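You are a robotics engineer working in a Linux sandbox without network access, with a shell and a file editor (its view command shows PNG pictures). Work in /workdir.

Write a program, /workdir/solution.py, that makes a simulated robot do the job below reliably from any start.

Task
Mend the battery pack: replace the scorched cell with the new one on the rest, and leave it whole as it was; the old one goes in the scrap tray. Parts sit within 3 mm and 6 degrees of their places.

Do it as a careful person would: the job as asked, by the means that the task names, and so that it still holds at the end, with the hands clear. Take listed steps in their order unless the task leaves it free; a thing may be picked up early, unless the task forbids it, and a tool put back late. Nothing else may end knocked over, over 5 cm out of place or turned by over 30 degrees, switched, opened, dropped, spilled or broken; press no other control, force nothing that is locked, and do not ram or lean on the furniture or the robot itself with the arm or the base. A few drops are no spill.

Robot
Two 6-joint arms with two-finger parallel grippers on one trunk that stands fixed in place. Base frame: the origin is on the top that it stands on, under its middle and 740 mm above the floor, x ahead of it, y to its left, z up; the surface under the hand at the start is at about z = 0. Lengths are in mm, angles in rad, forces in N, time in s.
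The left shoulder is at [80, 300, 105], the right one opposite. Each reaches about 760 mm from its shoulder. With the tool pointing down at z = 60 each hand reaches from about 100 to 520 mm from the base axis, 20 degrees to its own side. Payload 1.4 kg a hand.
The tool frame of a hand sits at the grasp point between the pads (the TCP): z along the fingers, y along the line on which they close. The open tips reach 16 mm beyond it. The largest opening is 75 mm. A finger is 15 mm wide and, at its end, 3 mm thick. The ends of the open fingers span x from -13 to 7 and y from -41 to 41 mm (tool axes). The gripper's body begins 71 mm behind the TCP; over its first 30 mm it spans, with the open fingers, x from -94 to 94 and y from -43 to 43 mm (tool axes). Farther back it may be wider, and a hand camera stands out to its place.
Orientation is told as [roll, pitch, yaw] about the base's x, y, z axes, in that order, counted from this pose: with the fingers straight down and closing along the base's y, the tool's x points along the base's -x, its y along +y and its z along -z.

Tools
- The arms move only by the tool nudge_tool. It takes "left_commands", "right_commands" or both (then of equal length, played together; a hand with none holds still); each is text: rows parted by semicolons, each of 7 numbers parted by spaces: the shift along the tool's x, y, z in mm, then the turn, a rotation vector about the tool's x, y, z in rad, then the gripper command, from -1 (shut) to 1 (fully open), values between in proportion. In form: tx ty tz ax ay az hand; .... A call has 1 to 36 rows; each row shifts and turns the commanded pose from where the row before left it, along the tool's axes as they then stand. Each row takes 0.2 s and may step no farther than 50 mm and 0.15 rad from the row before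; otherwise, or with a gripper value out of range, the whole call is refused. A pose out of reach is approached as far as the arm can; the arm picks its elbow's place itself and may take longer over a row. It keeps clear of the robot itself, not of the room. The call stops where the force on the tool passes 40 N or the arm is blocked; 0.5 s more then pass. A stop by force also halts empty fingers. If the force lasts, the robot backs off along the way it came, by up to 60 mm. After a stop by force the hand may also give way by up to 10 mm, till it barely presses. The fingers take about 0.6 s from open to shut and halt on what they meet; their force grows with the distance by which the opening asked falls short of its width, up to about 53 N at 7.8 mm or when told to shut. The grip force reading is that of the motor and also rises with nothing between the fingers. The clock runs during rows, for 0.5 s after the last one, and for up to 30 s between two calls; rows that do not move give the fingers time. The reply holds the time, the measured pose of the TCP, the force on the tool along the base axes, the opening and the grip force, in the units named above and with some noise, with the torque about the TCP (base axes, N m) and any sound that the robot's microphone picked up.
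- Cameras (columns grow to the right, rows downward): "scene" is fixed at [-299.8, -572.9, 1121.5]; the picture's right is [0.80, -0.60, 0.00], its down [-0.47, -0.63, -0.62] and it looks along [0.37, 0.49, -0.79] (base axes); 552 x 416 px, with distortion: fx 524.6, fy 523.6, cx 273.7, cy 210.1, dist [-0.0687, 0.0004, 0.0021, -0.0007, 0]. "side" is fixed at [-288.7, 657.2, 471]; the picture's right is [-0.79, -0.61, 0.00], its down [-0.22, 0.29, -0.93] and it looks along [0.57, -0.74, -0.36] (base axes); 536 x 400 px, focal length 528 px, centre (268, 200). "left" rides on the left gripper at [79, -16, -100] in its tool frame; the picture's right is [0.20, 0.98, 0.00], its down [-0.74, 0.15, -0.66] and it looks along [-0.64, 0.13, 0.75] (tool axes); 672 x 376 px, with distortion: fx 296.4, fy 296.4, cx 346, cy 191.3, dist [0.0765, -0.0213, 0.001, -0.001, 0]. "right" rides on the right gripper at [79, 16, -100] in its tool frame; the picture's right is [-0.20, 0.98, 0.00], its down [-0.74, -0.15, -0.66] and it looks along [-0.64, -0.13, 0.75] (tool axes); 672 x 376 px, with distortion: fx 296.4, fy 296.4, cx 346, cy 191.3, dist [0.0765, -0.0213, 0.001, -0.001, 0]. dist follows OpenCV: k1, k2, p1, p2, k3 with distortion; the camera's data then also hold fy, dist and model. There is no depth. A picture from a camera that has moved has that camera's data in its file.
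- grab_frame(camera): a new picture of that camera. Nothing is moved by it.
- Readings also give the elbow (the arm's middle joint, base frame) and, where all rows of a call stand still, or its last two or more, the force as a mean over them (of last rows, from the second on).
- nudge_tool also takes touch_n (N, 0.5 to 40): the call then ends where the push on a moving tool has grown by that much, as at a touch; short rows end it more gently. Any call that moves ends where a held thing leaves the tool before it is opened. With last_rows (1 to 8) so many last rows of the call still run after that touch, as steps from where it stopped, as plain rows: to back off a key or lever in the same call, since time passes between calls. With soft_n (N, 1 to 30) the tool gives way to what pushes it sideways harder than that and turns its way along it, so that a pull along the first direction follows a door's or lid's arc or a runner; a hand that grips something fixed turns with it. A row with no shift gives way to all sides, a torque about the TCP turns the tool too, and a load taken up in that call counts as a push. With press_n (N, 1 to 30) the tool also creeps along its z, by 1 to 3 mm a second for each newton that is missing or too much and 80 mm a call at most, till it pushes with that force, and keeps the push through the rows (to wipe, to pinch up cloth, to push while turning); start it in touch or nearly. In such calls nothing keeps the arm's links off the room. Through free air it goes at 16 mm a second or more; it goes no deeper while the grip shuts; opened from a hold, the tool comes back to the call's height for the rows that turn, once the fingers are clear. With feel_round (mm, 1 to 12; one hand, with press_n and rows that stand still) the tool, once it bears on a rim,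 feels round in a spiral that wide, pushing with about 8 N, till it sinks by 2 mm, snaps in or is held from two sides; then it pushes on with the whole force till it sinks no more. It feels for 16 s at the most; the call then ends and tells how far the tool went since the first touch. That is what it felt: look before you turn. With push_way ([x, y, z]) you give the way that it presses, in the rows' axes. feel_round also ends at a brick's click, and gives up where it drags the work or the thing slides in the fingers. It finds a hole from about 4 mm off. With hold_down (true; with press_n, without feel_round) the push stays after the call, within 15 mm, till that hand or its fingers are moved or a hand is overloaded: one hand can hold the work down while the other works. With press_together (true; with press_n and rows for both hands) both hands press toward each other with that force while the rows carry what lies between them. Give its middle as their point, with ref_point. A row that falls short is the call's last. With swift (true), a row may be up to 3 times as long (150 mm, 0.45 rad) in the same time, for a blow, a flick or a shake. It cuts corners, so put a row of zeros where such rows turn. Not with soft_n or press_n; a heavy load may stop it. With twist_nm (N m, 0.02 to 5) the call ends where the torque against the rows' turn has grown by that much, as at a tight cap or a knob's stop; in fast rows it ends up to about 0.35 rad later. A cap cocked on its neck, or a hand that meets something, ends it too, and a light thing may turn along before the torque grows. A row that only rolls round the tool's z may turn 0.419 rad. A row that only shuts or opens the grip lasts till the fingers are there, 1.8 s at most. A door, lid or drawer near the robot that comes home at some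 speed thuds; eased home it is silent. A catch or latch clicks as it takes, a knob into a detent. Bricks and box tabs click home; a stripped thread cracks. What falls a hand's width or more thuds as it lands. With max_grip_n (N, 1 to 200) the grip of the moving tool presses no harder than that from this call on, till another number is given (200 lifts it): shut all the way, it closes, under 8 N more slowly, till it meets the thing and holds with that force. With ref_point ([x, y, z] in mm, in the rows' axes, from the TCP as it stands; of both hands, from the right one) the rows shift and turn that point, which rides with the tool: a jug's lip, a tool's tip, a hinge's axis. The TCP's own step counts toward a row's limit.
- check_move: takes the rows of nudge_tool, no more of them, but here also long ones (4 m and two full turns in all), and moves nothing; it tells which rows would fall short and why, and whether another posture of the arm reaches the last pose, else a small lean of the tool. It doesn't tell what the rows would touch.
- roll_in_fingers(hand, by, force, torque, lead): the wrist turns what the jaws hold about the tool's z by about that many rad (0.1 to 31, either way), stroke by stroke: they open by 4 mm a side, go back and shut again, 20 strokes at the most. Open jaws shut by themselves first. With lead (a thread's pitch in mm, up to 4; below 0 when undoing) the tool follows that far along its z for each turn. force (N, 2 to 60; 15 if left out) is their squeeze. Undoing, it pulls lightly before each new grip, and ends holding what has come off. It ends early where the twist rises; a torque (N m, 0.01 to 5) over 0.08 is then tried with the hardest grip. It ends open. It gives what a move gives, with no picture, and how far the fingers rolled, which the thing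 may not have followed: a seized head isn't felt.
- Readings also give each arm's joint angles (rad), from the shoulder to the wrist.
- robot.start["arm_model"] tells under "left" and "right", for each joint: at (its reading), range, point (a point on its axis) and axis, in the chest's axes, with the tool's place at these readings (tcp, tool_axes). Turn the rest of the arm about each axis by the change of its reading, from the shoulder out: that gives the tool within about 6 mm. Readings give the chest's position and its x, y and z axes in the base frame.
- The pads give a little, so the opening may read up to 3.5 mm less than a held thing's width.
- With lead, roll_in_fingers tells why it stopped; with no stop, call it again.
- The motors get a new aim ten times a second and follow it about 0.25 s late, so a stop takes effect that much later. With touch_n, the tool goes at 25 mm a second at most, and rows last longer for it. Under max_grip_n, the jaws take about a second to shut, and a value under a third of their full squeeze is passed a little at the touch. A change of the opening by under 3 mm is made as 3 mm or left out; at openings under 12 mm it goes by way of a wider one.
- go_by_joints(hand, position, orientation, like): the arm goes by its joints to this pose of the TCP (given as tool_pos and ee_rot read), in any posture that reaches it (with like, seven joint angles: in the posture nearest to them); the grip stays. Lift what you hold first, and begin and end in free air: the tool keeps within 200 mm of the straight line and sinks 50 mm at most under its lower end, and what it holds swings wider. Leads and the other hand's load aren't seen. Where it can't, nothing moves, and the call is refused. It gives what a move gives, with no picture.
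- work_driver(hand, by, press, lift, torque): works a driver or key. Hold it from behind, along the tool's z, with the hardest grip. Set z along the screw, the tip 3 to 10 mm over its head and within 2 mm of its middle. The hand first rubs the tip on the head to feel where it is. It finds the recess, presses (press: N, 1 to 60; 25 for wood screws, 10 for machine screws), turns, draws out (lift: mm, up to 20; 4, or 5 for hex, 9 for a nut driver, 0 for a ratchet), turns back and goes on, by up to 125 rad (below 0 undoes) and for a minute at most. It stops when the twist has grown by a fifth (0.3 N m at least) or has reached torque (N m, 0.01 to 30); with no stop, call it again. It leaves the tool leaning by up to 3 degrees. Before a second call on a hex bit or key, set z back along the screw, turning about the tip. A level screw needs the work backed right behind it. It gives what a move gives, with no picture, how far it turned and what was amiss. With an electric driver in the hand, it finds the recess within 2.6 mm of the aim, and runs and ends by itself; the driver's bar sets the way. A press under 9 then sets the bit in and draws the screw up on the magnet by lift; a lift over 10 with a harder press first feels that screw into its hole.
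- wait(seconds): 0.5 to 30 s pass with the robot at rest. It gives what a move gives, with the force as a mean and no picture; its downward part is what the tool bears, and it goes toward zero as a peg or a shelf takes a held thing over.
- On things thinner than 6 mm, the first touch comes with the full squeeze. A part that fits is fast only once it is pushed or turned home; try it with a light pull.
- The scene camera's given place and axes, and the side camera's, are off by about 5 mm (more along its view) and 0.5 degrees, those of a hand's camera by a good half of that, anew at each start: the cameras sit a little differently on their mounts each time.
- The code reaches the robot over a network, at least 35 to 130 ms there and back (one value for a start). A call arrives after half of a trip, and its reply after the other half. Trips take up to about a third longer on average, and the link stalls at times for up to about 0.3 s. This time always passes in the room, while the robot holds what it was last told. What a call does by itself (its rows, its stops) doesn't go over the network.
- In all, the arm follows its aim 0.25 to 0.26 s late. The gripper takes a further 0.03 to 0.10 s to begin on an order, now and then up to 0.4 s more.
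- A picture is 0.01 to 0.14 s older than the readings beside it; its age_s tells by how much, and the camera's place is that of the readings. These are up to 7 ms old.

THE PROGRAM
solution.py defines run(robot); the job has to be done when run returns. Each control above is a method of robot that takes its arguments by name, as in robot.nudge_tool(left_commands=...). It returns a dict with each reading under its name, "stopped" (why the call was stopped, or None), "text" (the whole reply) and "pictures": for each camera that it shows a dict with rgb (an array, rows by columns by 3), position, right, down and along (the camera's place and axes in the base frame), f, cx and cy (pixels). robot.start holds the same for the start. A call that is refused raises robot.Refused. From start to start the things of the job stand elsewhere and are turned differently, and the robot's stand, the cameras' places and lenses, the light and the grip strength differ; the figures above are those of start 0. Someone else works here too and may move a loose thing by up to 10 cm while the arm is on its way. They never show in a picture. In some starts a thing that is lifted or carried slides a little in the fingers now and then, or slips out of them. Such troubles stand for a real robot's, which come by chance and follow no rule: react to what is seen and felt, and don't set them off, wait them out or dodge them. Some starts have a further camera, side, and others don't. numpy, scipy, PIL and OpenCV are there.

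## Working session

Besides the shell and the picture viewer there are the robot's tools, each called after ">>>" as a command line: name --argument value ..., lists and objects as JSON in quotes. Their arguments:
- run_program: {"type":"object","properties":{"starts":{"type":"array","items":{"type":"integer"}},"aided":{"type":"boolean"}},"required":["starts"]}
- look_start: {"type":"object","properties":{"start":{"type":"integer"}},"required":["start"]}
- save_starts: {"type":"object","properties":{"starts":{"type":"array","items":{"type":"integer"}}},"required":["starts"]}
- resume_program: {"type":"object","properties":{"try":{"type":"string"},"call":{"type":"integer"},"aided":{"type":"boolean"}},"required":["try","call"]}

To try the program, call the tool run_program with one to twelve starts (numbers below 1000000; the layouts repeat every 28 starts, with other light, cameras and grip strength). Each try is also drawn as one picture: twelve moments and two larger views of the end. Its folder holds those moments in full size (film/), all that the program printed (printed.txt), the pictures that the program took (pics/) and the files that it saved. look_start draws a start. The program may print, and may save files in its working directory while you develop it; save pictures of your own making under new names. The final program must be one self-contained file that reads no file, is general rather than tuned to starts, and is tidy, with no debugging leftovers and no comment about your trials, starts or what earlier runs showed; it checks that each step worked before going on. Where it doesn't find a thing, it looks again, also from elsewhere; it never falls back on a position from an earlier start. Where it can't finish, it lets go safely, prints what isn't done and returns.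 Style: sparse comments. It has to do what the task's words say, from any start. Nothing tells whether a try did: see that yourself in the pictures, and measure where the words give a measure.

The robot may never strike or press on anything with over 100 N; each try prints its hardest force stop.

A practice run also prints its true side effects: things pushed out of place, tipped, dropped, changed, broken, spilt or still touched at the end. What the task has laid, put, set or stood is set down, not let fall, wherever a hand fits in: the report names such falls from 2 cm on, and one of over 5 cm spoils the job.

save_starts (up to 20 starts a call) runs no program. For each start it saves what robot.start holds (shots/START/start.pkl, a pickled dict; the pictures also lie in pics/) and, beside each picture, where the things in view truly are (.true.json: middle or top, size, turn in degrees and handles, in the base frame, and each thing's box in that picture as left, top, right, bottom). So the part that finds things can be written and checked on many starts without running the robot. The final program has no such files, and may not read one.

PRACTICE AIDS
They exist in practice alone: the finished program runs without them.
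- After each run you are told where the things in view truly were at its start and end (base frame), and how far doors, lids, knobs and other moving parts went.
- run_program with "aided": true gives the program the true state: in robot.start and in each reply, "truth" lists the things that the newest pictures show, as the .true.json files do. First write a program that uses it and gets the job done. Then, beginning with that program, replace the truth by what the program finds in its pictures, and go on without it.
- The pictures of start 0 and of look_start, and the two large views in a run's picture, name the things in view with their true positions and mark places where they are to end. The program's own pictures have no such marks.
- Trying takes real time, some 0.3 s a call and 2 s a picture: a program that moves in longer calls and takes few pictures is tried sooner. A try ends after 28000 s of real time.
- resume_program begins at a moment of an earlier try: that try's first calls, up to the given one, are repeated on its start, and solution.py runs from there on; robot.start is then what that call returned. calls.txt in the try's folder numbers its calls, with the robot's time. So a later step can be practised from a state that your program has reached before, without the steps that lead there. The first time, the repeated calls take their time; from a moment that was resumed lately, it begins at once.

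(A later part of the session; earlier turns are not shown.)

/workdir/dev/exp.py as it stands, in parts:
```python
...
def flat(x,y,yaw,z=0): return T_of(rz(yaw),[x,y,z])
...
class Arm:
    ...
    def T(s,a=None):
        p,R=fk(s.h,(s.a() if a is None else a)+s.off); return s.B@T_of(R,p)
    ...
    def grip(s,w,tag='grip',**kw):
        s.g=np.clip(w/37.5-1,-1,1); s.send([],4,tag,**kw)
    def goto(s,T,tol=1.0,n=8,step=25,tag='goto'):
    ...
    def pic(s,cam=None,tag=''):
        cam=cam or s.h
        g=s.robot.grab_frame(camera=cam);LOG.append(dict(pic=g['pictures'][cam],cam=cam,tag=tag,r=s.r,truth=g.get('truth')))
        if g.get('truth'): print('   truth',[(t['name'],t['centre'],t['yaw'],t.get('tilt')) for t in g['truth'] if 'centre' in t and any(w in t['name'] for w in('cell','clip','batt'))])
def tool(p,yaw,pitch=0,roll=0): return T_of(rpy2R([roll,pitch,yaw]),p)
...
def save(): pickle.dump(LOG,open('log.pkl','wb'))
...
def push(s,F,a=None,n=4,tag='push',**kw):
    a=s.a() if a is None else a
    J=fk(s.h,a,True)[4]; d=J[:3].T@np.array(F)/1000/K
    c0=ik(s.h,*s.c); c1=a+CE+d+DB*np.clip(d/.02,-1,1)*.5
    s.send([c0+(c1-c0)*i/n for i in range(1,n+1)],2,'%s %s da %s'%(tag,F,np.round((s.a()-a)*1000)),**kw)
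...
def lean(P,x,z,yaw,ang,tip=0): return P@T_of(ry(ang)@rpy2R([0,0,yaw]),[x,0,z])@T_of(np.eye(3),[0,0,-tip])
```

```bash
cd /workdir; cat dev/vis0.py; echo -----; cat dev/t4.py; echo ----; head -c 6000 truth.txt
```

```text
from kin import *
from scipy import ndimage
def T_of(R,p):
    T=np.eye(4);T[:3,:3]=R;T[:3,3]=p;return T
def inv(T): return T_of(T[:3,:3].T,-T[:3,:3].T@T[:3,3])
def app(T,P): return np.asarray(P)@T[:3,:3].T+T[:3,3]
def twist(x): return T_of(rexp(x[3:]),x[:3])
def flat(x,y,yaw,z=0): return T_of(rz(yaw),[x,y,z])
TABLE,DARK,YELLOW,WHITE,GREEN,RED,UNKNOWN=range(7)
COL=np.array([[90,125,90],[55,52,58],[215,165,45],[200,195,190],[50,160,115],[170,45,45],[0,0,0]],float)
COL=np.vstack([COL,COL*0.5])
class View:
    def __init__(s,pic):
        s.rgb=pic['rgb']; s.h,s.w=s.rgb.shape[:2]
        s.f=np.array([pic['f'],pic.get('fy',pic['f'])]); s.c=np.array([pic['cx'],pic['cy']])-0.5
        s.dist=np.array(pic.get('dist',np.zeros(5)),float)
        U,_,V=np.linalg.svd(np.array([pic['right'],pic['down'],pic['along']]).T)
        s.T=T_of(U@V,pic['position'])
        im=cv2.GaussianBlur(s.rgb.astype(np.float32),(0,0),0.7)
        r,g,b=im[::4,::4].reshape(-1,3).T
        m=(g>1.12*r)&(g>1.12*b)&(g>35)
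        s.gain=COL[0]/np.median(np.c_[r,g,b][m],0) if m.sum()>200 else np.ones(3)
        s.im=(im*s.gain).astype(np.float32)
        s.mask=np.zeros((s.h,s.w),bool)
    def project(s,Pc):
        z=np.maximum(Pc[...,2],1e-3); x=Pc[...,0]/z; y=Pc[...,1]/z
        r2=np.minimum(x*x+y*y,2.2); k1,k2,p1,p2,k3=s.dist
        k=1+r2*(k1+r2*(k2+r2*k3))
        return np.stack([x*k+2*p1*x*y+p2*(r2+2*x*x),y*k+p1*(r2+2*y*y)+2*p2*x*y],-1)*s.f+s.c
    def rays(s,uv):
        uv=np.asarray(uv,float); d=np.concatenate([(uv-s.c)/s.f,np.ones(uv.shape[:-1]+(1,))],-1)
        for _ in range(6): d[...,:2]+=(uv-s.project(d))/s.f*0.95
        return d
    def sample(s,uv,im=None):
        im=s.im if im is None else im
        sh=uv.shape[:-1]; uv=uv.reshape(-1,1,2).astype(np.float32)
        out=np.concatenate([cv2.remap(im,uv[i:i+30000],None,cv2.INTER_LINEAR,borderMode=cv2.BORDER_REPLICATE) for i in range(0,len(uv),30000)])
        return out.reshape(sh+im.shape[2:])
    def inside(s,uv,m=3): return (uv[...,0]>m)&(uv[...,0]<s.w-1-m)&(uv[...,1]>m)&(uv[...,1]<s.h-1-m)
def box(x0,x1,y0,y1,z0,z1,mat): return ('box',np.array([x0,y0,z0],float),np.array([x1,y1,z1],float),mat)
def cast(prims,o,d):
    """prims: list of (T_cam_body^-1, prim)"""
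    best=np.full(len(d),np.inf); idx=np.full(len(d),-1); top=np.ones(len(d),bool)
    for i,(Ti,pr) in enumerate(prims):
        oo=Ti[:3,3]; dd=d@Ti[:3,:3].T; dd=np.where(abs(dd)<1e-9,1e-9,dd)
        t0=(pr[1]-oo)/dd;t1=(pr[2]-oo)/dd
        tn=np.minimum(t0,t1).max(1);tf=np.maximum(t0,t1).min(1)
        hit=(tn<=tf)&(tn>0)&(tn<best); best[hit]=tn[hit]; idx[hit]=i; top[hit]=np.minimum(t0,t1).argmax(1)[hit]==2
    return idx,best,top
def edge_points(pr,step=3):
    lo,hi=pr[1],pr[2];P=[];D=[];K=[]
    for a in range(3):
        L=hi[a]-lo[a]
        if L<3: continue
        n=max(2,int(L/step)) if L<100 else int(L/step/2); t=lo[a]+1.2+(L-2.4)*(np.arange(n)+.5)/n
        b,c=(a+1)%3,(a+2)%3
        for ib in (0,1):
            for ic in (0,1):
                if hi[2]-lo[2]<0.5 and ((b==2 and ib==0) or (c==2 and ic==0)): continue
                p=np.zeros((n,3));p[:,a]=t;p[:,b]=(lo,hi)[ib][b];p[:,c]=(lo,hi)[ic][c]
                P.append(p);D.append(np.tile(np.eye(3)[a],(n,1)));K.append(np.tile([a,ib,ic],(n,1)))
    return np.vstack(P),np.vstack(D),np.vstack(K)
def edges(v,Tc,bodies,step=3):
    prims=[(inv(inv(Tc)@T),pr) for T,m in bodies for pr in m]; owner=[i for i,(T,m) in enumerate(bodies) for pr in m]
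    mats=np.array([pr[-1] for _,pr in prims]+[TABLE])
    P=[];Pc=[];Dc=[];I=[];K=[]
    for i,(Ti,pr) in enumerate(prims):
        p,d,k=edge_points(pr,step);T=inv(Ti);P.append(p);Pc.append(app(T,p));Dc.append(d@T[:3,:3].T);I+=[i]*len(p);K.append(k)
    P,Pc,Dc,K=map(np.vstack,(P,Pc,Dc,K));I=np.array(I)
    uv=v.project(Pc); t=v.project(Pc+0.1*Dc)-uv; t/=np.linalg.norm(t,axis=1,keepdims=True)+1e-12
    n=t[:,::-1]*[1,-1]
    ok=v.inside(uv)&(Pc[:,2]>15)
    ok[ok]&=~v.mask[uv[ok,1].astype(int),uv[ok,0].astype(int)]
    P,Pc,uv,n,I,K=P[ok],Pc[ok],uv[ok],n[ok],I[ok],K[ok]
    hit=[cast(prims,None,v.rays(uv+k*n)) for k in (-1.8,-0.15,0.15,1.8)]
    m=[mats[h[0]]+7*~h[2] for h in hit]
    own=((hit[1][0]==I)&(abs(hit[1][1]-Pc[:,2])<1.5))|((hit[2][0]==I)&(abs(hit[2][1]-Pc[:,2])<1.5))
    ok=own&(m[1]!=m[2])&(m[0]==m[1])&(m[2]==m[3])&(m[1]%7!=UNKNOWN)&(m[2]%7!=UNKNOWN)&((m[1]%7!=DARK)|(m[2]%7!=DARK))&(app(Tc,Pc)[:,2]>4)
    return dict(P=P[ok],uv=uv[ok],n=n[ok],body=np.array(owner)[I[ok]],a=m[1][ok],b=m[2][ok],prim=I[ok],K=K[ok])
def measure(v,E,L):
    s=np.arange(-L-2,L+2.01,0.5)
    prof=np.sqrt(np.maximum(v.sample(E['uv'][:,None]+s[None,:,None]*E['n'][:,None]),0))
    e=np.sqrt(COL[E['b']])-np.sqrt(COL[E['a']]); en=np.linalg.norm(e,axis=1); e=e/en[:,None]
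    D=prof[:,4:]-prof[:,:-4]; sc=np.einsum('nsk,nk->ns',D,e); s=s[2:-2]
    cos=sc/(np.linalg.norm(D,axis=2)+1e-6)
    w=np.minimum(sc,0.8*en[:,None])*np.clip((cos-0.5)/0.3,0,1)*np.exp(-0.5*(s/L)**2)
    peak=np.zeros_like(sc,bool); peak[:,1:-1]=(sc[:,1:-1]>=sc[:,:-2])&(sc[:,1:-1]>sc[:,2:])
    w=w*peak; k=np.clip(w.argmax(1),1,len(s)-2); i=np.arange(len(k))
    a,b,c=sc[i,k-1],sc[i,k],sc[i,k+1]
    off=s[k]+0.5*np.clip(0.5*(a-c)/np.minimum(a-2*b+c,-1e-6),-1,1)
    return off,w[i,k]>0.15*en
def draw(v,Tc,bodies,sc=2,E=None):
    im=cv2.resize(v.rgb,None,fx=sc,fy=sc,interpolation=cv2.INTER_CUBIC)
    E=edges(v,Tc,bodies) if E is None else E
    for u in E['uv']: cv2.circle(im,tuple(np.round(((u+.5)*sc-.5)*8).astype(int)),8,(255,0,255),-1,cv2.LINE_AA,3)
    return im
def fit_cam(v,Tc,bodies,Ls=(25,15,8,4,2.5,2),sig=(15,.1)):
    T0=Tc.copy(); W=np.r_[[1/sig[0]]*3,[1/sig[1]]*3]; x=np.zeros(6)
    for L in Ls:
        Tc=T0@twist(x);E=edges(v,Tc,bodies)
        if len(E['uv'])<10: return Tc,E,0,None
        off,ok=measure(v,E,L)
        Pw=np.array([app(bodies[b][0],p) for b,p in zip(E['body'],E['P'])])[ok]
        tgt=(E['uv']+off[:,None]*E['n'])[ok];n=E['n'][ok]
        f=lambda x:((v.project(app(inv(T0@twist(x)),Pw))-tgt)*n).sum(1)
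        for it in range(6):
            r=f(x);J=np.array([(f(x+d)-r)/d.sum() for d in np.diag([1e-2]*3+[1e-4]*3)]).T
            c=max(0.4,L*0.5*0.7**it); w=1/(1+(r/c)**2)/max(c,1)**2
            H=J.T@(J*w[:,None])+np.diag(W**2)
            x=x-np.linalg.solve(H,J.T@(w*r)+W**2*x)
    r=f(x);E['ok']=ok;E['r']=r;E['tgt']=tgt
    return T0@twist(x),E,(abs(r)<1).sum()/len(ok),H
def clip_model(): return [box(-9,9,-20.5,20.5,25,28,YELLOW),box(-9,9,-20.5,-17.5,2,28,YELLOW),box(-9,9,17.5,20.5,2,28,YELLOW)]
def pack_bodies(T):
    return [(T,[box(-148,148,-17,17,0,25,DARK),box(-35,35,-12.3,12.3,25,25.1,WHITE),box(-23,23,17,30,0,9.5,UNKNOWN)]),(T@flat(104,0,0),clip_model()),(T@flat(-104,0,0),clip_model())]
def finger_mask(v,h):
    m=np.zeros((v.h,v.w),np.uint8)
    P=[np.array([[262,158],[275,180],[288,330],[335,320],[345,340],[465,335],[440,250],[415,150],[425,128],[480,195],[570,235],[615,290],[560,376],[80,376],[130,290],[215,215]])]
    if h=='left': P=[np.c_[692-P[0][:,0],P[0][:,1]]]
    cv2.fillPoly(m,P,1); v.mask=cv2.dilate(m,np.ones((9,9),np.uint8))>0
-----
import sys; sys.path.insert(0,'dev')
from vis0 import *
from scipy.optimize import least_squares
np.set_printoptions(precision=2,suppress=True,linewidth=220)
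out=pickle.load(open(sys.argv[1] if len(sys.argv)>1 else 'dev/t2.pkl','rb'))
log=pickle.load(open('runs/004_start1/log.pkl','rb'))
for h in ('right','left'):
  D=[o for o in out if o[0]==h]
  L=[e for e in log[1:] if e['h']==h]
  A=[ik(h,*pose(e['r'],h)) for e in L]; S=[np.sign(A[i+1]-A[i]) for i in range(24)]
  M=inv(T_of(*pose(D[0][1],h)[::-1]))@D[0][3]
  def grav(a):
    p,R,P,Ax,J=fk(h,a,True); com=[P[0],(P[1]+P[2])/2,(P[2]+P[3])/2,(P[3]+P[4])/2,P[4],(P[4]+p)/2]; ms=[0,1.2,0.9,.4,.35,.6]
    return np.array([sum(np.cross(com[k]-P[j],[0,0,-9.81*ms[k]])@Ax[j] for k in range(j,6))/1000 for j in range(6)])
  G=[grav(a) for a in A[1:25]]
  for name,use in (('offs+mount',[1,1,0,0,0,0]),('+base',[1,1,1,0,0,0]),('+grav',[1,1,1,1,0,0]),('+backlash',[1,1,1,0,1,0]),('+grav+backlash',[1,1,1,1,1,0]),('+gain',[1,1,1,1,1,1])):
    sig=np.r_[[.05]*6,[3]*3,[.005]*3,[3]*3,[.01]*3,[.02]*6,[.02]*6,[.03]*6]*np.repeat(use,6)
    def res(z,raw=False):
        x=z*sig;o=[]
        for i,d in enumerate(D):
            a=A[i+1]; a=a+x[:6]+x[18:24]*G[i]-x[24:30]*S[i]+x[30:36]*(a-[0,.3,0,1.2,0,0])
            p,R=fk(h,a); Bc=flat(217,-20,0); Tc=Bc@twist(x[12:18])@inv(Bc)@T_of(R,p)@M@twist(x[6:12])
            e=inv(d[2])@Tc; e=np.r_[e[:3,3],rlog(e[:3,:3])]
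            if raw: e=inv(d[2]@inv(M))@Tc@inv(M); o.append(np.r_[e[:3,3],57*rlog(e[:3,:3])]); continue
            C=np.linalg.inv(d[5])+np.diag([.3]*3+[.002]*3)**2
            o.append(np.linalg.solve(np.linalg.cholesky(C),e))
        return np.array(o) if raw else np.r_[np.concatenate(o),z]
    s=least_squares(res,np.zeros(36),loss='soft_l1',f_scale=2);x=s.x*sig
    print(h,name,round(s.cost),'med',np.median(abs(res(s.x,True)),0));print('   off',x[:6]*57,'mount',x[6:9],x[9:12]*57,'base',x[12:15],x[15:18]*57);print('   grav',x[18:24]*1e3,'bl',x[24:30]*1e3,'gain',x[30:]*100)
----
0
    battery lid [128.0, 0.0, 15.0] [296.0, 34.0, 19.0] -81.0 0
    battery shell [135.0, 2.0, 8.0] [296.0, 47.0, 16.0] -81.0 0
    cell [338.0, 193.0, 9.0] [65.0, 18.0, 18.0] 94.0 0
    leaflet [517.0, 4.0, 133.0] [420.0, 193.0, 265.0] -93.0 0
    lid clip [112.0, 103.0, 15.0] [18.0, 41.0, 26.0] -81.0 0
    lid clip [145.0, -102.0, 15.0] [18.0, 41.0, 26.0] -81.0 0
    rest [270.0, 260.0, 7.0] [80.0, 50.0, 14.0] -90.0 0
    scrap tray [300.0, -164.0, 14.0] [120.0, 90.0, 28.0] -54.0 0
    other: ['blue keycap', 'green keycap', 'keycap board', 'purple keycap', 'red keycap', 'switch plate', 'yellow keycap']
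1
    battery lid [217.0, -20.0, 15.0] [296.0, 34.0, 19.0] -35.0 0
    battery shell [221.0, -15.0, 8.0] [296.0, 47.0, 16.0] -35.0 0
    cell [72.0, 129.0, 9.0] [65.0, 18.0, 18.0] 25.0 0
    leaflet [523.0, -34.0, 133.0] [420.0, 193.0, 265.0] -89.0 0
    lid clip [132.0, 39.0, 15.0] [18.0, 41.0, 26.0] -35.0 0
    lid clip [303.0, -79.0, 15.0] [18.0, 41.0, 26.0] -35.0 0
    rest [270.0, 260.0, 7.0] [80.0, 50.0, 14.0] -90.0 0
    scrap tray [286.0, -288.0, 14.0] [120.0, 90.0, 28.0] -125.0 0
    other: ['blue keycap', 'keycap board', 'orange keycap', 'purple keycap', 'red keycap', 'switch plate', 'thumb nut']
2
    battery lid [362.0, -137.0, 15.0] [296.0, 34.0, 19.0] -58.0 0
    battery shell [368.0, -134.0, 8.0] [296.0, 47.0, 16.0] -58.0 0
    cell [323.0, 219.0, 9.0] [65.0, 18.0, 18.0] 2.0 0
    leaflet [592.0, -139.0, 133.0] [420.0, 193.0, 265.0] -89.0 0
    lid clip [308.0, -48.0, 15.0] [18.0, 41.0, 26.0] -58.0 0
    lid clip [417.0, -226.0, 15.0] [18.0, 41.0, 26.0] -58.0 0
    rest [320.0, 110.0, 7.0] [80.0, 50.0, 14.0] -90.0 0
    scrap tray [391.0, -379.0, 14.0] [120.0, 90.0, 28.0] -93.0 0
    other: ['blue keycap', 'keycap board', 'orange keycap', 'purple keycap', 'red keycap', 'switch plate', 'thumb nut']
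3
    battery lid [250.0, -128.0, 15.0] [296.0, 34.0, 19.0] -3.0 0
    battery shell [251.0, -122.0, 8.0] [296.0, 47.0, 16.0] -3.0 0
    cell [179.0, 66.0, 9.0] [65.0, 18.0, 18.0] -69.0 0
    leaflet [483.0, 53.0, 133.0] [420.0, 193.0, 265.0] -44.0 0
    lid clip [146.0, -122.0, 15.0] [18.0, 41.0, 26.0] -3.0 0
    lid clip [354.0, -134.0, 15.0] [18.0, 41.0, 26.0] -3.0 0
    rest [78.0, 92.0, 7.0] [80.0, 50.0, 14.0] -45.0 0
    scrap tray [494.0, -271.0, 14.0] [120.0, 90.0, 28.0] -65.0 0
    other: []
4
    battery lid [298.0, -147.0, 15.0] [296.0, 34.0, 19.0] -73.0 0
    battery shell [304.0, -145.0, 8.0] [296.0, 47.0, 16.0] -73.0 0
    cell [433.0, 94.0, 9.0] [65.0, 18.0, 18.0] 151.0 0
    leaflet [586.0, -301.0, 133.0] [420.0, 193.0, 265.0] -102.0 0
    lid clip [267.0, -48.0, 15.0] [18.0, 41.0, 26.0] -73.0 0
    lid clip [329.0, -246.0, 15.0] [18.0, 41.0, 26.0] -73.0 0
    scrap tray [333.0, -389.0, 14.0] [120.0, 90.0, 28.0] 152.0 0
    other: ['blue keycap', 'green keycap', 'keycap board', 'orange keycap', 'purple keycap', 'red keycap', 'switch plate', 'thumb nut']
5
    battery lid [377.0, 233.0, 15.0] [296.0, 34.0, 19.0] -178.0 0
    battery shell [377.0, 227.0, 8.0] [296.0, 47.0, 16.0] -178.0 0
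    cell [561.0, 416.0, 9.0] [65.0, 18.0, 18.0] -73.0 0
    leaflet [509.0, 11.0, 133.0] [420.0, 193.0, 265.0] -133.0 0
    lid clip [273.0, 230.0, 15.0] [18.0, 41.0, 26.0] -178.0 0
    lid clip [481.0, 236.0, 15.0] [18.0, 41.0, 26.0] -178.0 0
    rest [516.0, 346.0, 7.0] [80.0, 50.0, 14.0] -135.0 0
    scrap tray [218.0, 37.0, 14.0] [120.0, 90.0, 28.0] -98.0 0
    other: ['orange keycap', 'red keycap']
6
    battery lid [243.0, -195.0, 15.0] [296.0, 34.0, 19.0] -87.0 0
    battery shell [250.0, -195.0, 8.0] [296.0, 47.0, 16.0] -87.0 0
    cell [236.0, 154.0, 9.0] [65.0, 18.0, 18.0] -81.0 0
    leaflet [591.0, -34.0, 133.0] [420.0, 193.0, 265.0] -89.0 0
    lid clip [237.0, -91.0, 15.0] [18.0, 41.0, 26.0] -87.0 0
    lid clip [249.0, -299.0, 15.0] [18.0, 41.0, 26.0] -87.0 0
    rest [320.0, 210.0, 7.0] [80.0, 50.0, 14.0] -90.0 0
    scrap tray [369.0, -66.0, 14.0] [120.0, 90.0, 28.0] 4.0 0
    other: ['keycap board', 'orange keycap', 'switch plate']
7
    battery lid [374.0, 204.0, 15.0] [296.0, 34.0, 19.0] -173.0 0
    battery shell [374.0, 198.0, 8.0] [296.0, 47.0, 16.0] -173.0 0
    cell [617.0, 374.0, 9.0] [65.0, 18.0, 18.0] -77.0 4
    leaflet [533.0, -3.0, 133.0] [420.0, 193.0, 265.0] -138.0 0
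    lid clip [270.0, 192.0, 15.0] [18.0, 41.0, 26.0] -173.0 0
    lid clip [477.0, 216.0, 15.0] [18.0, 41.0, 26.0] -173.0 0
    rest [516.0, 346.0, 7.0] [80.0, 50.0, 14.0] -135.0 0
    scrap tray [152.0, 39.0, 14.0] [120.0, 90.0, 28.0] 167.0 0
    other: ['red keycap']
8
    battery lid [460.0, 37.0, 15.0] [296.0, 34.0, 19.0] -89.0 0
    battery shell [467.0, 37.0, 8.0] [296.0, 47.0, 16.0] -89.0 0
    cell [435.0, 239.0, 9.0] [65.0, 18.0, 18.0] 60.0 0
    lid clip [459.0, 141.0, 15.0] [18.0, 41.0, 26.0] -89.0 0
    lid clip [462.0, -67.0, 15.0] [18.0, 41.0, 26.0] -89.0 0
    rest [370.0, 160.0, 7.0] [80.0, 50.0, 14.0] -90.0 0
    scrap tray [357.0, -220.0, 14.0] [120.0, 90.0, 28.0] 33.0 0
    other: ['blue keycap', 'green keycap', 'keycap board', 'orange keycap', 'purple keycap', 'red keycap', 'switch plate', 'thumb nut']
9
    battery lid [353.0, -54.0, 15.0] [296.0, 34.0, 19.0] -47.0 0
    battery shell [358.0, -49.0, 8.0] [296.0, 47.0, 16.0] -47.0 0
    cell [166.0, -139.0, 9.0] [65.0, 18.0, 18.0] -74.0 0
    leaflet [499.0, 37.0, 133.0] [420.0, 193.0, 265.0] -46.0 0
    lid clip [283.0, 23.0, 15.0] [18.0, 41.0, 26.0] -47.0 0
    lid clip [424.0, -130.0, 15.0] [18.0, 41.0, 26.0] -47.0 0
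    rest [78.0, 92.0, 7.0] [80.0, 50.0, 14.0] -45.0 0
    scrap tray [278.0, -229.0, 14.0] [120.0, 90.0, 28.0] -83.0 0
    other: ['switch plate']
10
    battery lid [302.0, -134.0, 15.0] [296.0, 34.0, 19.0] -119.0 0
    battery shell [308.0, -137.0, 8.0] [296.0, 47.0, 16.0] -119.0 0
    cell [324.0, 131.0, 9.0] [65.0, 18.0, 18.0] -133.0 69
    leaflet [584.0, -147.0, 133.0] [420.0, 193.0, 265.0] -81.0 0
    lid clip [252.0, -225.0, 15.0] [18.0, 41.0, 26.0] -119.0 0
    lid clip [352.0, -43.0, 15.0] [
```

```bash
cd /workdir; python3 - <<'E'
import json,glob
for s in range(28):
    d={}
    for f in sorted(glob.glob(f'shots/{s}/pics/*.true.json')):
        j=json.load(open(f))
        L=j if isinstance(j,list) else j.get('things',j)
        for t in L:
            if 'centre' in t: d.setdefault(t['name'],t)
    f=lambda n:('%s(%d,%d,%d%s)'%(n[:4] if n!='battery lid' else 'pack',d[n]['centre'][0],d[n]['centre'][1],d[n]['yaw'],',t%d'%d[n]['tilt'] if d[n].get('tilt') else '') if n in d else n[:4]+'?')
    print(s,*[f(n) for n in ('battery lid','cell','scrap tray','rest','leaflet','keycap board')], 'side' if glob.glob(f'shots/{s}/pics/*side.png') else '')
E
cat shots/10/pics/000_scene.true.json | head -c 1500
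```

```text
0 pack(128,0,-81) cell(338,193,94) scra(300,-164,-54) rest(270,260,-90) leaf(517,4,-93) keyc(265,580,-90) side
1 pack(217,-20,-35) cell(72,129,25) scra(286,-288,-125) rest(270,260,-90) leaf(523,-34,-89) keyc(265,580,-90) side
2 pack(362,-137,-58) cell(323,219,2) scra(391,-379,-93) rest(320,110,-90) leaf(592,-139,-89) keyc(315,430,-90) side
3 pack(250,-128,-3) cell(179,66,-69) scra(494,-271,-65) rest(78,92,-45) leaf(483,53,-44) keyc? side
4 pack(298,-147,-73) cell(433,94,151) scra(333,-389,152) rest? leaf(586,-301,-102) keyc(365,380,-90) side
5 pack(377,233,-178) cell(561,416,-73) scra(218,37,-98) rest(516,346,-135) leaf(509,11,-133) keyc? side
6 pack(243,-195,-87) cell(236,154,-81) scra(369,-66,4) rest(320,210,-90) leaf(591,-34,-89) keyc(315,530,-90) side
7 pack(374,204,-173) cell(617,374,-77,t4) scra(152,39,167) rest(516,346,-135) leaf(533,-3,-138) keyc? side
8 pack(460,37,-89) cell(435,239,60) scra(357,-220,33) rest(370,160,-90) leaf? keyc(365,480,-90) side
9 pack(353,-54,-47) cell(166,-139,-74) scra(278,-229,-83) rest(78,92,-45) leaf(499,37,-46) keyc? side
10 pack(302,-134,-119) cell(324,131,-133,t69) scra(325,-386,-90) rest(226,154,-124) leaf(584,-147,-81) keyc(365,480,-90) side
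11 pack(409,172,-66) cell(189,244,92) scra(454,-89,-103) rest(370,460,-90) leaf(629,238,-90) keyc? side
12 pack(411,-14,-119) cell(518,329,-139) scra(388,-283,-65) rest(370,260,-90) leaf(635,-27,-92) keyc(365,580,-90) side
13 pack(372,209,-170) cell(440,405,-48) scra(152,71,-87) rest(516,346,-135) leaf(520,2,-140) keyc? side
14 pack(278,-110,-13) cell(150,136,162) scra(473,-271,-24) rest(78,92,-45) leaf(454,53,-42) keyc? side
15 pack(270,-229,-114) cell(279,-13,153) scra(354,-490,-106) rest(370,60,-90) leaf(548,-220,-89) keyc(365,380,-90) side
16 pack(424,-178,-113) cell(296,-38,8) scra(211,-339,111) rest? leaf? keyc(365,380,-90) side
17 pack(276,-155,-94) cell(305,143,-160) scra(286,-439,-115) rest(370,60,-90) leaf(588,-308,-104) keyc(365,380,-90) side
18 pack(328,-127,-143) cell(426,155,-25) scra(353,-374,31) rest(370,60,-90) leaf(634,-190,-90) keyc(365,380,-90) side
19 pack(300,162,-79) cell(358,389,51) scra(172,12,-155) rest(516,346,-135) leaf(545,10,-134) keyc? side
20 pack(475,85,-91) cell(253,189,0,t7) scra(236,-136,-137) rest(290,152,-109) leaf? keyc(365,480,-90) side
21 pack(377,64,174) cell(653,-138,-141) scra(350,-98,155) rest? leaf(558,-295,179) keyc? side
22 pack(234,-312,-111) cell(436,-311,-63) scra(405,-453,-178) rest? leaf? keyc(365,280,-90) side
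23 pack(298,-54,-157) cell(409,142,110) scra(250,-239,1) rest(397,107,-69) leaf(592,-186,-91) keyc(315,430,-90) side
24 pack(162,-79,-80) cell(360,-63,176) scra(306,-298,95) rest(320,110,-90) leaf(525,-211,-86) keyc(315,430,-90) side
25 pack(194,-80,-52) cell(288,212,111) scra(397,-297,-80) rest(370,160,-90) leaf? keyc(365,480,-90) side
26 pack(183,-33,-60) cell(508,320,-29) scra(369,-202,103) rest(370,260,-90) leaf(585,-40,-103) keyc(365,580,-90) side
27 pack(419,-124,-93) cell(366,144,-49) scra(239,-152,-121) rest(370,260,-90) leaf(610,-89,-95) keyc(365,580,-90) side
{"time_s": 0.0, "things": [{"name": "battery shell", "centre": [308.0, -137.0, 8.0], "size": [296.0, 47.0, 16.0], "yaw": -119.0, "tilt": 0, "foot_top_z": [0.0, 16.0], "box": [165, 230, 307, 281]}, {"name": "cell", "centre": [324.0, 131.0, 9.0], "size": [65.0, 18.0, 18.0], "yaw": -133.0, "tilt": 69, "foot_top_z": [-2.0, 21.0], "box": [107, 330, 146, 346]}, {"name": "battery lid", "centre": [302.0, -134.0, 15.0], "size": [296.0, 34.0, 19.0], "yaw": -119.0, "tilt": 0, "foot_top_z": [6.0, 25.0], "box": [158, 213, 307, 279]}, {"name": "lid clip", "centre": [352.0, -43.0, 15.0], "size": [18.0, 41.0, 26.0], "yaw": -119.0, "tilt": 0, "foot_top_z": [2.0, 28.0], "box": [176, 250, 193, 276]}, {"name": "lid clip", "centre": [252.0, -225.0, 15.0], "size": [18.0, 41.0, 26.0], "yaw": -119.0, "tilt": 0, "foot_top_z": [2.0, 28.0], "box": [275, 216, 291, 241]}, {"name": "scrap tray", "top": [325.0, -386.0, 4.0], "size": [110.0, 80.0], "yaw": -90.0}, {"name": "scrap tray", "centre": [325.0, -386.0, 14.0], "size": [120.0, 90.0, 28.0], "yaw": -90.0, "tilt": 0, "foot_top_z": [0.0, 28.0], "box": [270, 141, 332, 194]}, {"name": "orange keycap", "centre": [331.0, 422.0, 12.0], "size": [18.0, 18.0, 12.0], "yaw": -90.0, "tilt": 0, "foot_top_z":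 [6.0, 18.0]}, {"name": "thumb nut", "centre": [390.0, 480.0, 12.0], "size": [18.0, 18.0, 12.0], "yaw": 0.0, "tilt": 0, "foot_top_z": [6.0, 18.0]}, {"name": "switch plate", "centre": [450.0, 480.0, 16.0], "size": [194.0, 34.0, 4.0], "yaw": -90.0, "tilt": 0, "foot
```

View /workdir/start0/pics/000_scene.png

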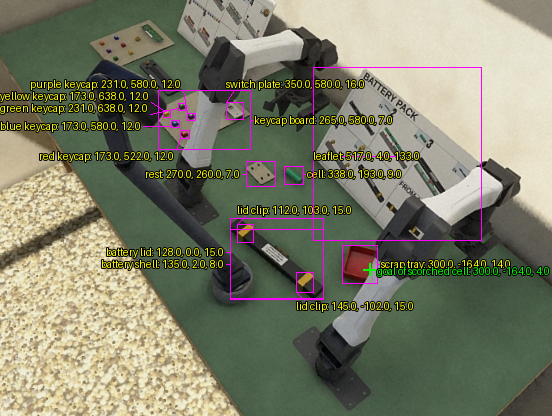

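```bash
cd /workdir; cat > dev/e2.py <<'E'
def unload(A):
    a=A.a(); A.push([0,0,-10],a); A.push([0,0,0],a)
def pull(R,L):
    a=R.a(); z0=R.T()[2,3]
    for f in range(8,36,2):
        R.push([0,0,f],a,2); L.r=R.r
        if R.T()[2,3]>z0+12: break
def run(robot):
    L,R=Arm(robot,'left'),Arm(robot,'right')
    yaw=np.arctan2(-118,171); P=flat(217.4,-20,yaw)
    try:
        R.goto(tool([290,-150,130],0),n=0)
        R.goto(lean(P,104,70,0,.35),2)
        R.goto(lean(P,106,24,0,.35),1.5,step=10,n=3)
        R.grip(0)
        L.goto(tool([280,200,130],0),n=0); L.grip(0)
        L.goto(lean(P,0,70,-np.pi/2,-.45,16),3)
        L.goto(lean(P,30,27,-np.pi/2,-.45,16),2,step=10,n=3)
        a=L.a()
        for f in (15,32): L.push([0,0,-f],a)
        pull(R,L)
        unload(L)
        L.goto(lean(P,0,90,-np.pi/2,-.45,16),n=0)
        Q=P@flat(0,-70,0)
        R.goto(lean(Q,106,60,0,.35),n=0)
        R.goto(lean(Q,106,22,0,.35),1.5,step=10,n=3)
        R.grip(60)
        R.goto(lean(Q,116,90,0,.35),n=0,step=10);R.pic()
        L.goto(lean(P,-90,110,0,-.35),n=0); L.grip(75)
        L.goto(lean(P,-104,70,0,-.35),2)
        L.goto(lean(P,-106,24,0,-.35),1.5,step=10,n=3)
        L.grip(0); R.grip(0)
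        R.goto(lean(P,60,90,-np.pi/2,.45,16),n=0)
        R.goto(lean(P,0,60,-np.pi/2,.45,16),3)
        R.goto(lean(P,-22,27,-np.pi/2,.45,16),2,step=10,n=3)
        R.pic('side')
        a=R.a()
        for f in (15,32): R.push([0,0,-f],a)
        pull(L,R)
        unload(R)
        R.goto(lean(P,60,90,-np.pi/2,.45,16),n=0)
        Q=P@flat(40,80,0)
        L.goto(lean(Q,-106,60,0,-.35),n=0)
        L.goto(lean(Q,-106,22,0,-.35),1.5,step=10,n=3)
        L.grip(60)
        L.goto(lean(Q,-116,100,0,-.35),n=0,step=10)
        L.goto(tool([200,230,130],0),n=0);L.grip(75)
        R.grip(75)
        R.goto(lean(P,0,70,0,0),2);R.pic()
        R.goto(lean(P,0,30,0,0),1.5,step=10,n=3)
        R.grip(0);R.pic()
        a=R.a()
        for f in (2,4,6): R.push([0,0,f],a,2)
        R.pic();R.pic('side')
    finally: save()
E
cat dev/kin.py dev/exp.py dev/e2.py > solution.py
```

```text
(no output)
```

>>> run_program --starts '[1]' --aided true

```text
start 1: the program ran to its end; ended at 145 s after 93 calls; force stops 0; side effects: none; picture: runs/009_start1/film.png
truly, at the start (base frame, mm): battery shell middle [221.0, -15.0, 8.0], turned -35.0 degrees; cell middle [72.0, 129.0, 9.0], turned 25.0 degrees; battery lid middle [217.0, -20.0, 15.0], turned -35.0 degrees; lid clip middle [132.0, 39.0, 15.0], turned -35.0 degrees; lid clip middle [303.0, -79.0, 15.0], turned -35.0 degrees; scrap tray top [286.0, -288.0, 4.0], turned -125.0 degrees; scrap tray middle [286.0, -288.0, 14.0], turned -125.0 degrees; rest middle [270.0, 260.0, 7.0], turned -90.0 degrees; leaflet middle [523.0, -34.0, 133.0], turned -89.0 degrees; orange keycap middle [231.0, 522.0, 12.0], turned -90.0 degrees; switch plate middle [350.0, 580.0, 16.0], turned -90.0 degrees;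 thumb nut middle [290.0, 580.0, 12.0], turned 0.0 degrees; keycap board middle [265.0, 580.0, 7.0], turned -90.0 degrees; red keycap middle [173.0, 522.0, 12.0], turned -90.0 degrees; purple keycap middle [231.0, 580.0, 12.0], turned -90.0 degrees; blue keycap middle [173.0, 580.0, 12.0], turned -90.0 degrees
truly, at the end (base frame, mm): 
 [131.5  36.8  28.7] cmd-read [  5.2 -26.   23.8] F [-0.5, 0.7, -5.2] w 40.1 59.1 []
74 left push [0, 0, 12] da [  3. -15.  -7.  -3.  -5.   1.] t 91.6 None tcp [131.8  33.2  32.5] cmd-read [  5.9 -27.   24.5] F [0.1, -0.1, -5.5] w 40.1 58.9 []
75 left push [0, 0, 14] da [  2. -24. -12.  -8.  -6.   1.] t 93.0 None tcp [132.7  28.7  36.3] cmd-read [  5.7 -26.9  25.4] F [0.0, -1.0, -5.1] w 40.1 59.1 []
76 right push [0, 0, -10] da [0. 0. 0. 0. 0. 0.] t 95.6 None tcp [ 276.6 -140.8   13. ] cmd-read [-12.4   1.5 -27.8] F [-9.4, 1.4, 12.9] w 0.0 45.6 []
77 right push [0, 0, 0] da [ -47.  220. -256.  158.   51. -649.] t 97.4 None tcp [ 288.1 -145.1   14.3] cmd-read [-31.4  17.8  -3.2] F [-6.5, 0.4, 3.5] w 0.0 44.8 []
79 right goto t 102.8 None tcp [ 290.  -107.5  105.1] cmd-read [-18.2  51.3   9.2] F [4.7, 0.9, 0.3] w 0.0 45.1 ['the right forearm leant on something, up to 6 N']
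81 left goto t 104.6 None tcp [198.2  94.   52.9] cmd-read [ 10.8 -13.   17.8] F [-0.2, 0.5, -5.7] w 40.1 59.1 []
86 left goto it2 t 109.2 None tcp [206.9  84.7  22.7] cmd-read [ -0.6   1.4 -10.5] F [-0.5, 0.8, 8.7] w 40.1 59.0 []
87 left grip t 110.8 None tcp [206.9  84.4  20.2] cmd-read [-0.4  1.7 -7.7] F [-0.6, 0.3, 3.0] w 60.2 0.1 []
89 left goto t 113.3 None tcp [202.1  90.4  99.7] cmd-read [-1.8 -2.2 10.1] F [-0.1, 0.0, -3.1] w 60.2 0.0 []
91 left goto t 115.5 None tcp [200.1 229.5 128.5] cmd-read [ 0.  -1.2  4. ] F [-3.4, -0.3, -3.0] w 60.2 0.0 []
92 left grip t 117.1 None tcp [200.1 229.6 128.8] cmd-read [ 0.  -1.2  3.6] F [-3.0, -0.5, -2.0] w 75.1 0.1 []
93 right grip t 118.9 None tcp [ 288.9 -107.3  105.2] cmd-read [-16.8  51.1   8.7] F [2.4, 1.3, 0.3] w 74.8 0.0 []
103 right goto it7 t 131.1 None tcp [223.7 -89.1  60.8] cmd-read [-5.7 70.   7.8] F [2.1, 2.1, -0.6] w 74.8 0.0 []
109 right goto it2 t 137.5 None tcp [228.  -83.2  28.9] cmd-read [-8.3 62.6  1.2] F [-0.7, -1.3, 0.5] w 74.8 0.1 []
110 right grip t 139.3 None tcp [227.9 -83.1  28.9] cmd-read [-8.2 62.5  1.2] F [-0.3, -1.8, -0.2] w 0.0 45.4 []
112 right push [0, 0, 2] da [0. 0. 0. 0. 0. 0.] t 141.6 None tcp [ 270.6 -128.7   25. ] cmd-read [-39.3  46.8  10.8] F [1.5, 0.8, 1.2] w 0.0 45.3 []
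113 right push [0, 0, 4] da [-264.   12.   26.  -82.  273. -815.] t 142.9 None tcp [ 269.2 -126.5   26.3] cmd-read [-36.5  48.6  14.6] F [1.0, 1.1, -1.2] w 0.0 44.7 []
114 right push [0, 0, 6] da [-267.   12.   26.  -82.  298. -828.] t 144.3 None tcp [ 268.1 -124.1   28.2] cmd-read [-33.8  49.9  17.9] F [1.0, 2.6, -1.5] w 0.0 45.7 []
```

```bash
cd /workdir; cut -c1-330 runs/009_start1/printed.txt | sed -n '14,48p'
```

```text
26 right push [0, 0, 14] da [ 0.  0. -2.  5.  5. -3.] t 34.9 None tcp [305.  -78.9  26.3] cmd-read [-13.   12.5  44.8] F [-0.5, -0.5, -15.4] w 40.1 59.2 []
27 right push [0, 0, 16] da [ 0.  0. -3.  5.  7. -3.] t 36.3 None tcp [294.4 -72.3  58.4] cmd-read [-5.9  6.5 18.2] F [-0.2, 0.0, -1.7] w 40.1 58.8 ['heard: pop']
28 left push [0, 0, -10] da [0. 0. 0. 0. 0. 0.] t 38.1 None tcp [231.4 -31.   34.1] cmd-read [-23.2  32.9 -41.6] F [-0.8, 1.1, 14.4] w 0.0 43.1 []
29 left push [0, 0, 0] da [ -0. -12. -10.  -4.  13.   2.] t 39.9 None tcp [234.  -31.4  37.3] cmd-read [-5.5  3.7 -9.4] F [-0.2, -2.1, 5.5] w 0.0 43.0 []
31 left goto t 41.5 None tcp [212.5 -16.  105.4] cmd-read [-0.2 -0.6 11.9] F [1.0, 0.0, -3.0] w 0.0 42.6 []
33 right goto t 42.9 None tcp [ 263.3 -137.5   59. ] cmd-read [ 2.2 -4.7  1.3] F [4.0, 1.9, 0.6] w 40.1 58.7 []
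37 right goto it2 t 46.5 None tcp [ 265.  -136.9   22.8] cmd-read [ 5.6 -0.1 -2.7] F [-3.6, 0.1, -0.5] w 40.1 58.9 []
38 right grip t 48.1 None tcp [ 265.1 -136.9   22.8] cmd-read [ 5.4 -0.1 -2.7] F [-4.1, -0.8, 0.6] w 59.8 0.0 []
40 right goto t 50.3 None tcp [ 271.5 -141.4   89.3] cmd-read [ 3.8 -4.5  9.3] F [-0.8, -0.1, -2.5] w 59.8 0.0 []
   truth [('battery shell', [222.0, -14.0, 8.0], -34.0, 0), ('cell', [72.0, 129.0, 9.0], 25.0, 0), ('battery lid', [218.0, -19.0, 15.0], -34.0, 0), ('lid clip', [133.0, 40.0, 15.0], -34.0, 0), ('lid clip', [262.0, -135.0, 13.0], -35.0, 0)]
43 left goto t 54.4 None tcp [143.3  30.7 111.8] cmd-read [-3.3  7.  -0.9] F [0.5, -4.0, 2.3] w 0.0 43.0 []
44 left grip t 56.2 None tcp [142.9  32.  111.4] cmd-read [-2.8  5.7 -0.4] F [0.0, -1.5, 1.1] w 75.1 0.0 []
47 left goto it1 t 58.3 None tcp [132.3  40.1  69.3] cmd-read [ 1.2 -9.8  2.8] F [0.5, 3.7, 0.0] w 75.1 0.0 []
49 left goto it0 t 60.1 None tcp [130.7  41.3  24. ] cmd-read [-1.7  1.  -7.1] F [0.6, 0.1, 1.1] w 75.1 0.0 []
50 left grip t 61.9 None tcp [130.9  40.7  23.3] cmd-read [-1.8  1.6 -6.4] F [1.3, 1.7, 5.2] w 40.1 59.1 []
51 right grip t 63.7 None tcp [ 272.8 -141.9   92. ] cmd-read [ 2.6 -4.   6.9] F [-0.7, 0.1, -1.3] w 0.0 45.1 []
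52 right  t 66.9 None tcp [274.7 -88.1  99.2] cmd-read [ 2.3 35.9 12.7] F [3.0, 0.7, -0.9] w 0.0 45.7 ['right hand out of reach, approached as far as the arm can: row 13 (row 13: joint 6 at its end (1 is at the shoulder); short by 7.0 mm and 0.087 rad)']
53 right goto t 66.9 None tcp [274.7 -88.1  99.2] cmd-read [ 2.3 35.9 12.7] F [3.0, 0.7, -0.9] w 0.0 45.7 ['right hand out of reach, approached as far as the arm can: row 13 (row 13: joint 6 at its end (1 is at the shoulder); short by 7.0 mm and 0.087 rad)']
54 right  t 69.3 None tcp [223.3 -88.4  67.4] cmd-read [-1.5 64.9  8. ] F [3.7, 0.5, 0.1] w 0.0 44.8 ['right hand out of reach, approached as far as the arm can: row 9 (row 9: joint 6 at its end (1 is at the shoulder); short by 14.0 mm and 0.087 rad)']
55 right  t 70.1 None tcp [223.6 -87.5  67.9] cmd-read [ 4.2 69.8  4.9] F [0.1, -1.2, 0.1] w 0.0 45.6 ['right hand out of reach, approached as far as the arm can: row 1 (row 1: joint 6 at its end (1 is at the shoulder); short by 5.0 mm and 0.0 rad)']
61 right  t 75.9 None tcp [219.3 -82.4  69.9] cmd-read [ 8.4 75.5  3.4] F [-1.0, -2.1, 0.0] w 0.0 45.9 ['right hand out of reach, approached as far as the arm can: row 1 (row 1: joint 6 at its end (1 is at the shoulder); short by 4.0 mm and 0.0 rad)']
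63 right goto it7 t 76.9 None tcp [217.9 -81.   70.3] cmd-read [ 9.8 76.   3.2] F [-0.2, -3.0, -0.4] w 0.0 45.5 []
64 right  t 79.9 None tcp [209.6 -85.5  33.4] cmd-read [-0.1 80.1  5.8] F [3.4, 0.6, -0.1] w 0.0 45.4 ['right hand out of reach, approached as far as the arm can: row 12 (row 12: joint 6 at its end (1 is at the shoulder); short by 5.0 mm and 0.035 rad)']
68 right goto it2 t 82.9 None tcp [208.9 -83.   34.1] cmd-read [ 0.3 81.4  5.6] F [3.3, 0.4, -0.2] w 0.0 45.1 []
   truth [('battery shell', [222.0, -14.0, 8.0], -35.0, 0), ('cell', [72.0, 129.0, 9.0], 25.0, 0), ('battery lid', [218.0, -20.0, 15.0], -35.0, 0), ('lid clip', [133.0, 39.0, 15.0], -35.0, 0), ('lid clip', [262.0, -135.0, 13.0], -35.0, 0)]
70 right push [0, 0, -15] da [0. 0. 0. 0. 0. 0.] t 85.6 None tcp [ 256.2 -126.9   13.1] cmd-read [-37.  21. -14.] F [-4.4, 3.2, 13.0] w 0.0 45.1 []
71 right push [0, 0, -32] da [-196.  143.  -92.  -85.  -96. -767.] t 87.4 None tcp [ 256.8 -127.    12. ] cmd-read [-27.   -2.9 -42.3] F [-0.6, 0.1, 30.8] w 0.0 44.6 []
72 left push [0, 0, 8] da [0. 0. 0. 0. 0. 0.] t 88.8 None tcp [130.8  38.3  25.9] cmd-read [  5. -23.  22.] F [1.1, -1.2, -4.8] w 40.1 58.8 []
73 left push [0, 0, 10] da [ 1. -8. -2. -4. -4.  1.] t 90.2 None tcp [131.5  36.8  28.7] cmd-read [  5.2 -26.   23.8] F [-0.5, 0.7, -5.2] w 40.1 59.1 []
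74 left push [0, 0, 12] da [  3. -15.  -7.  -3.  -5.   1.] t 91.6 None tcp [131.8  33.2  32.5] cmd-read [  5.9 -27.   24.5] F [0.1, -0.1, -5.5] w 40.1 58.9 []
75 left push [0, 0, 14] da [  2. -24. -12.  -8.  -6.   1.] t 93.0 None tcp [132.7  28.7  36.3] cmd-read [  5.7 -26.9  25.4] F [0.0, -1.0, -5.1] w 40.1 59.1 []
76 right push [0, 0, -10] da [0. 0. 0. 0. 0. 0.] t 95.6 None tcp [ 276.6 -140.8   13. ] cmd-read [-12.4   1.5 -27.8] F [-9.4, 1.4, 12.9] w 0.0 45.6 []
77 right push [0, 0, 0] da [ -47.  220. -256.  158.   51. -649.] t 97.4 None tcp [ 288.1 -145.1   14.3] cmd-read [-31.4  17.8  -3.2] F [-6.5, 0.4, 3.5] w 0.0 44.8 []
79 right goto t 102.8 None tcp [ 290.  -107.5  105.1] cmd-read [-18.2  51.3   9.2] F [4.7, 0.9, 0.3] w 0.0 45.1 ['the right forearm leant on something, up to 6 N']
81 left goto t 104.6 None tcp [198.2  94.   52.9] cmd-read [ 10.8 -13.   17.8] F [-0.2, 0.5, -5.7] w 40.1 59.1 []
```

View /workdir/runs/009_start1/film.png

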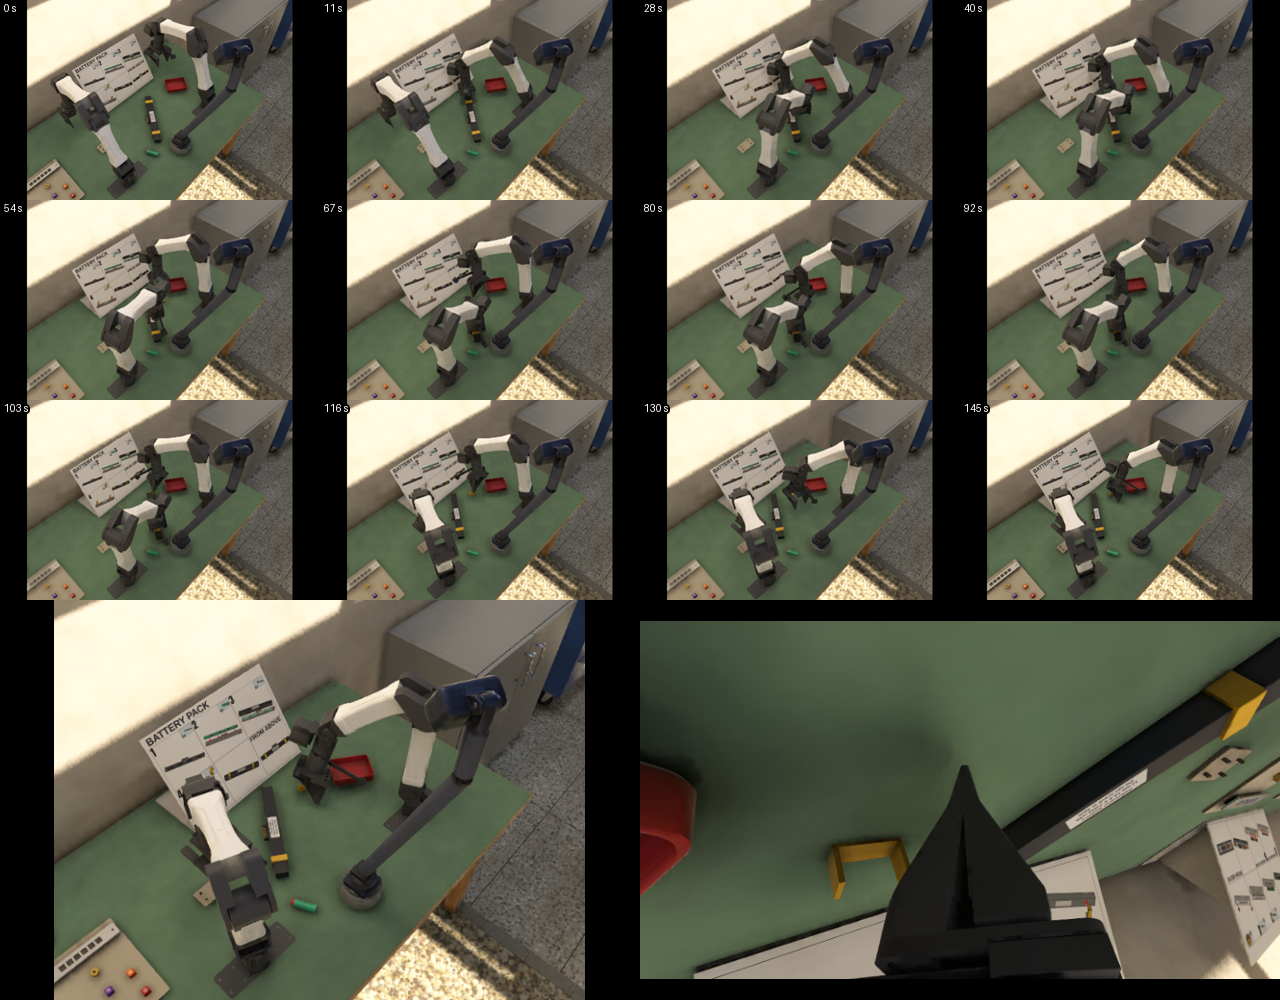

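```bash
cd /workdir; grep -n " 63.7 s" runs/009_start1/calls.txt; python3 - <<'E'
import pickle,numpy as np
log=pickle.load(open('runs/009_start1/log.pkl','rb'))
c={}
for e in log[:51]:
    if 'cmd' in e: c[e['h']]=(e['cmd'][0].tolist(),e['cmd'][1].tolist())
src=open('dev/e2.py').read()
head=src[:src.index('def run(robot)')]
open('dev/e3.py','w').write(head+'''def run(robot):
    import os; print(os.getcwd(),os.path.exists('/workdir/runs'),os.listdir('.'))
    L,R=Arm(robot,'left'),Arm(robot,'right')
    c=%r
    for A in (L,R): A.c=tuple(np.array(x) for x in c[A.h]); A.g=-1
    yaw=np.arctan2(-118,171); P=flat(218,-19.5,yaw)
    try:
        R.goto(lean(P,60,90,np.pi/2,.45,16),n=0)
        R.goto(lean(P,0,60,np.pi/2,.45,16),3)
        R.goto(lean(P,-22,27,np.pi/2,.45,16),2,step=10,n=3)
        a=R.a()
        for f in (15,32): R.push([0,0,-f],a)
        pull(L,R)
        unload(R)
        R.goto(lean(P,60,90,np.pi/2,.45,16),n=0)
        Q=P@flat(40,80,0)
        L.goto(lean(Q,-106,60,0,-.35),n=0)
        L.goto(lean(Q,-106,22,0,-.35),1.5,step=10,n=3)
        L.grip(60)
        L.goto(lean(Q,-116,100,0,-.35),n=0,step=10)
        L.goto(tool([200,230,130],0),n=0);L.grip(75)
        R.grip(75)
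        R.goto(lean(P,0,70,0,0),2);R.pic()
        R.goto(lean(P,0,30,0,0),1.5,step=10,n=3)
        R.grip(0);R.pic()
        a=R.a()
        for f in (2,4,6): R.push([0,0,f],a,2)
        R.pic();R.pic('side')
    finally: save()
'''%c)
E
cat dev/kin.py dev/exp.py dev/e3.py > solution.py
```

```text
38:38 63.7 s nudge_tool
```

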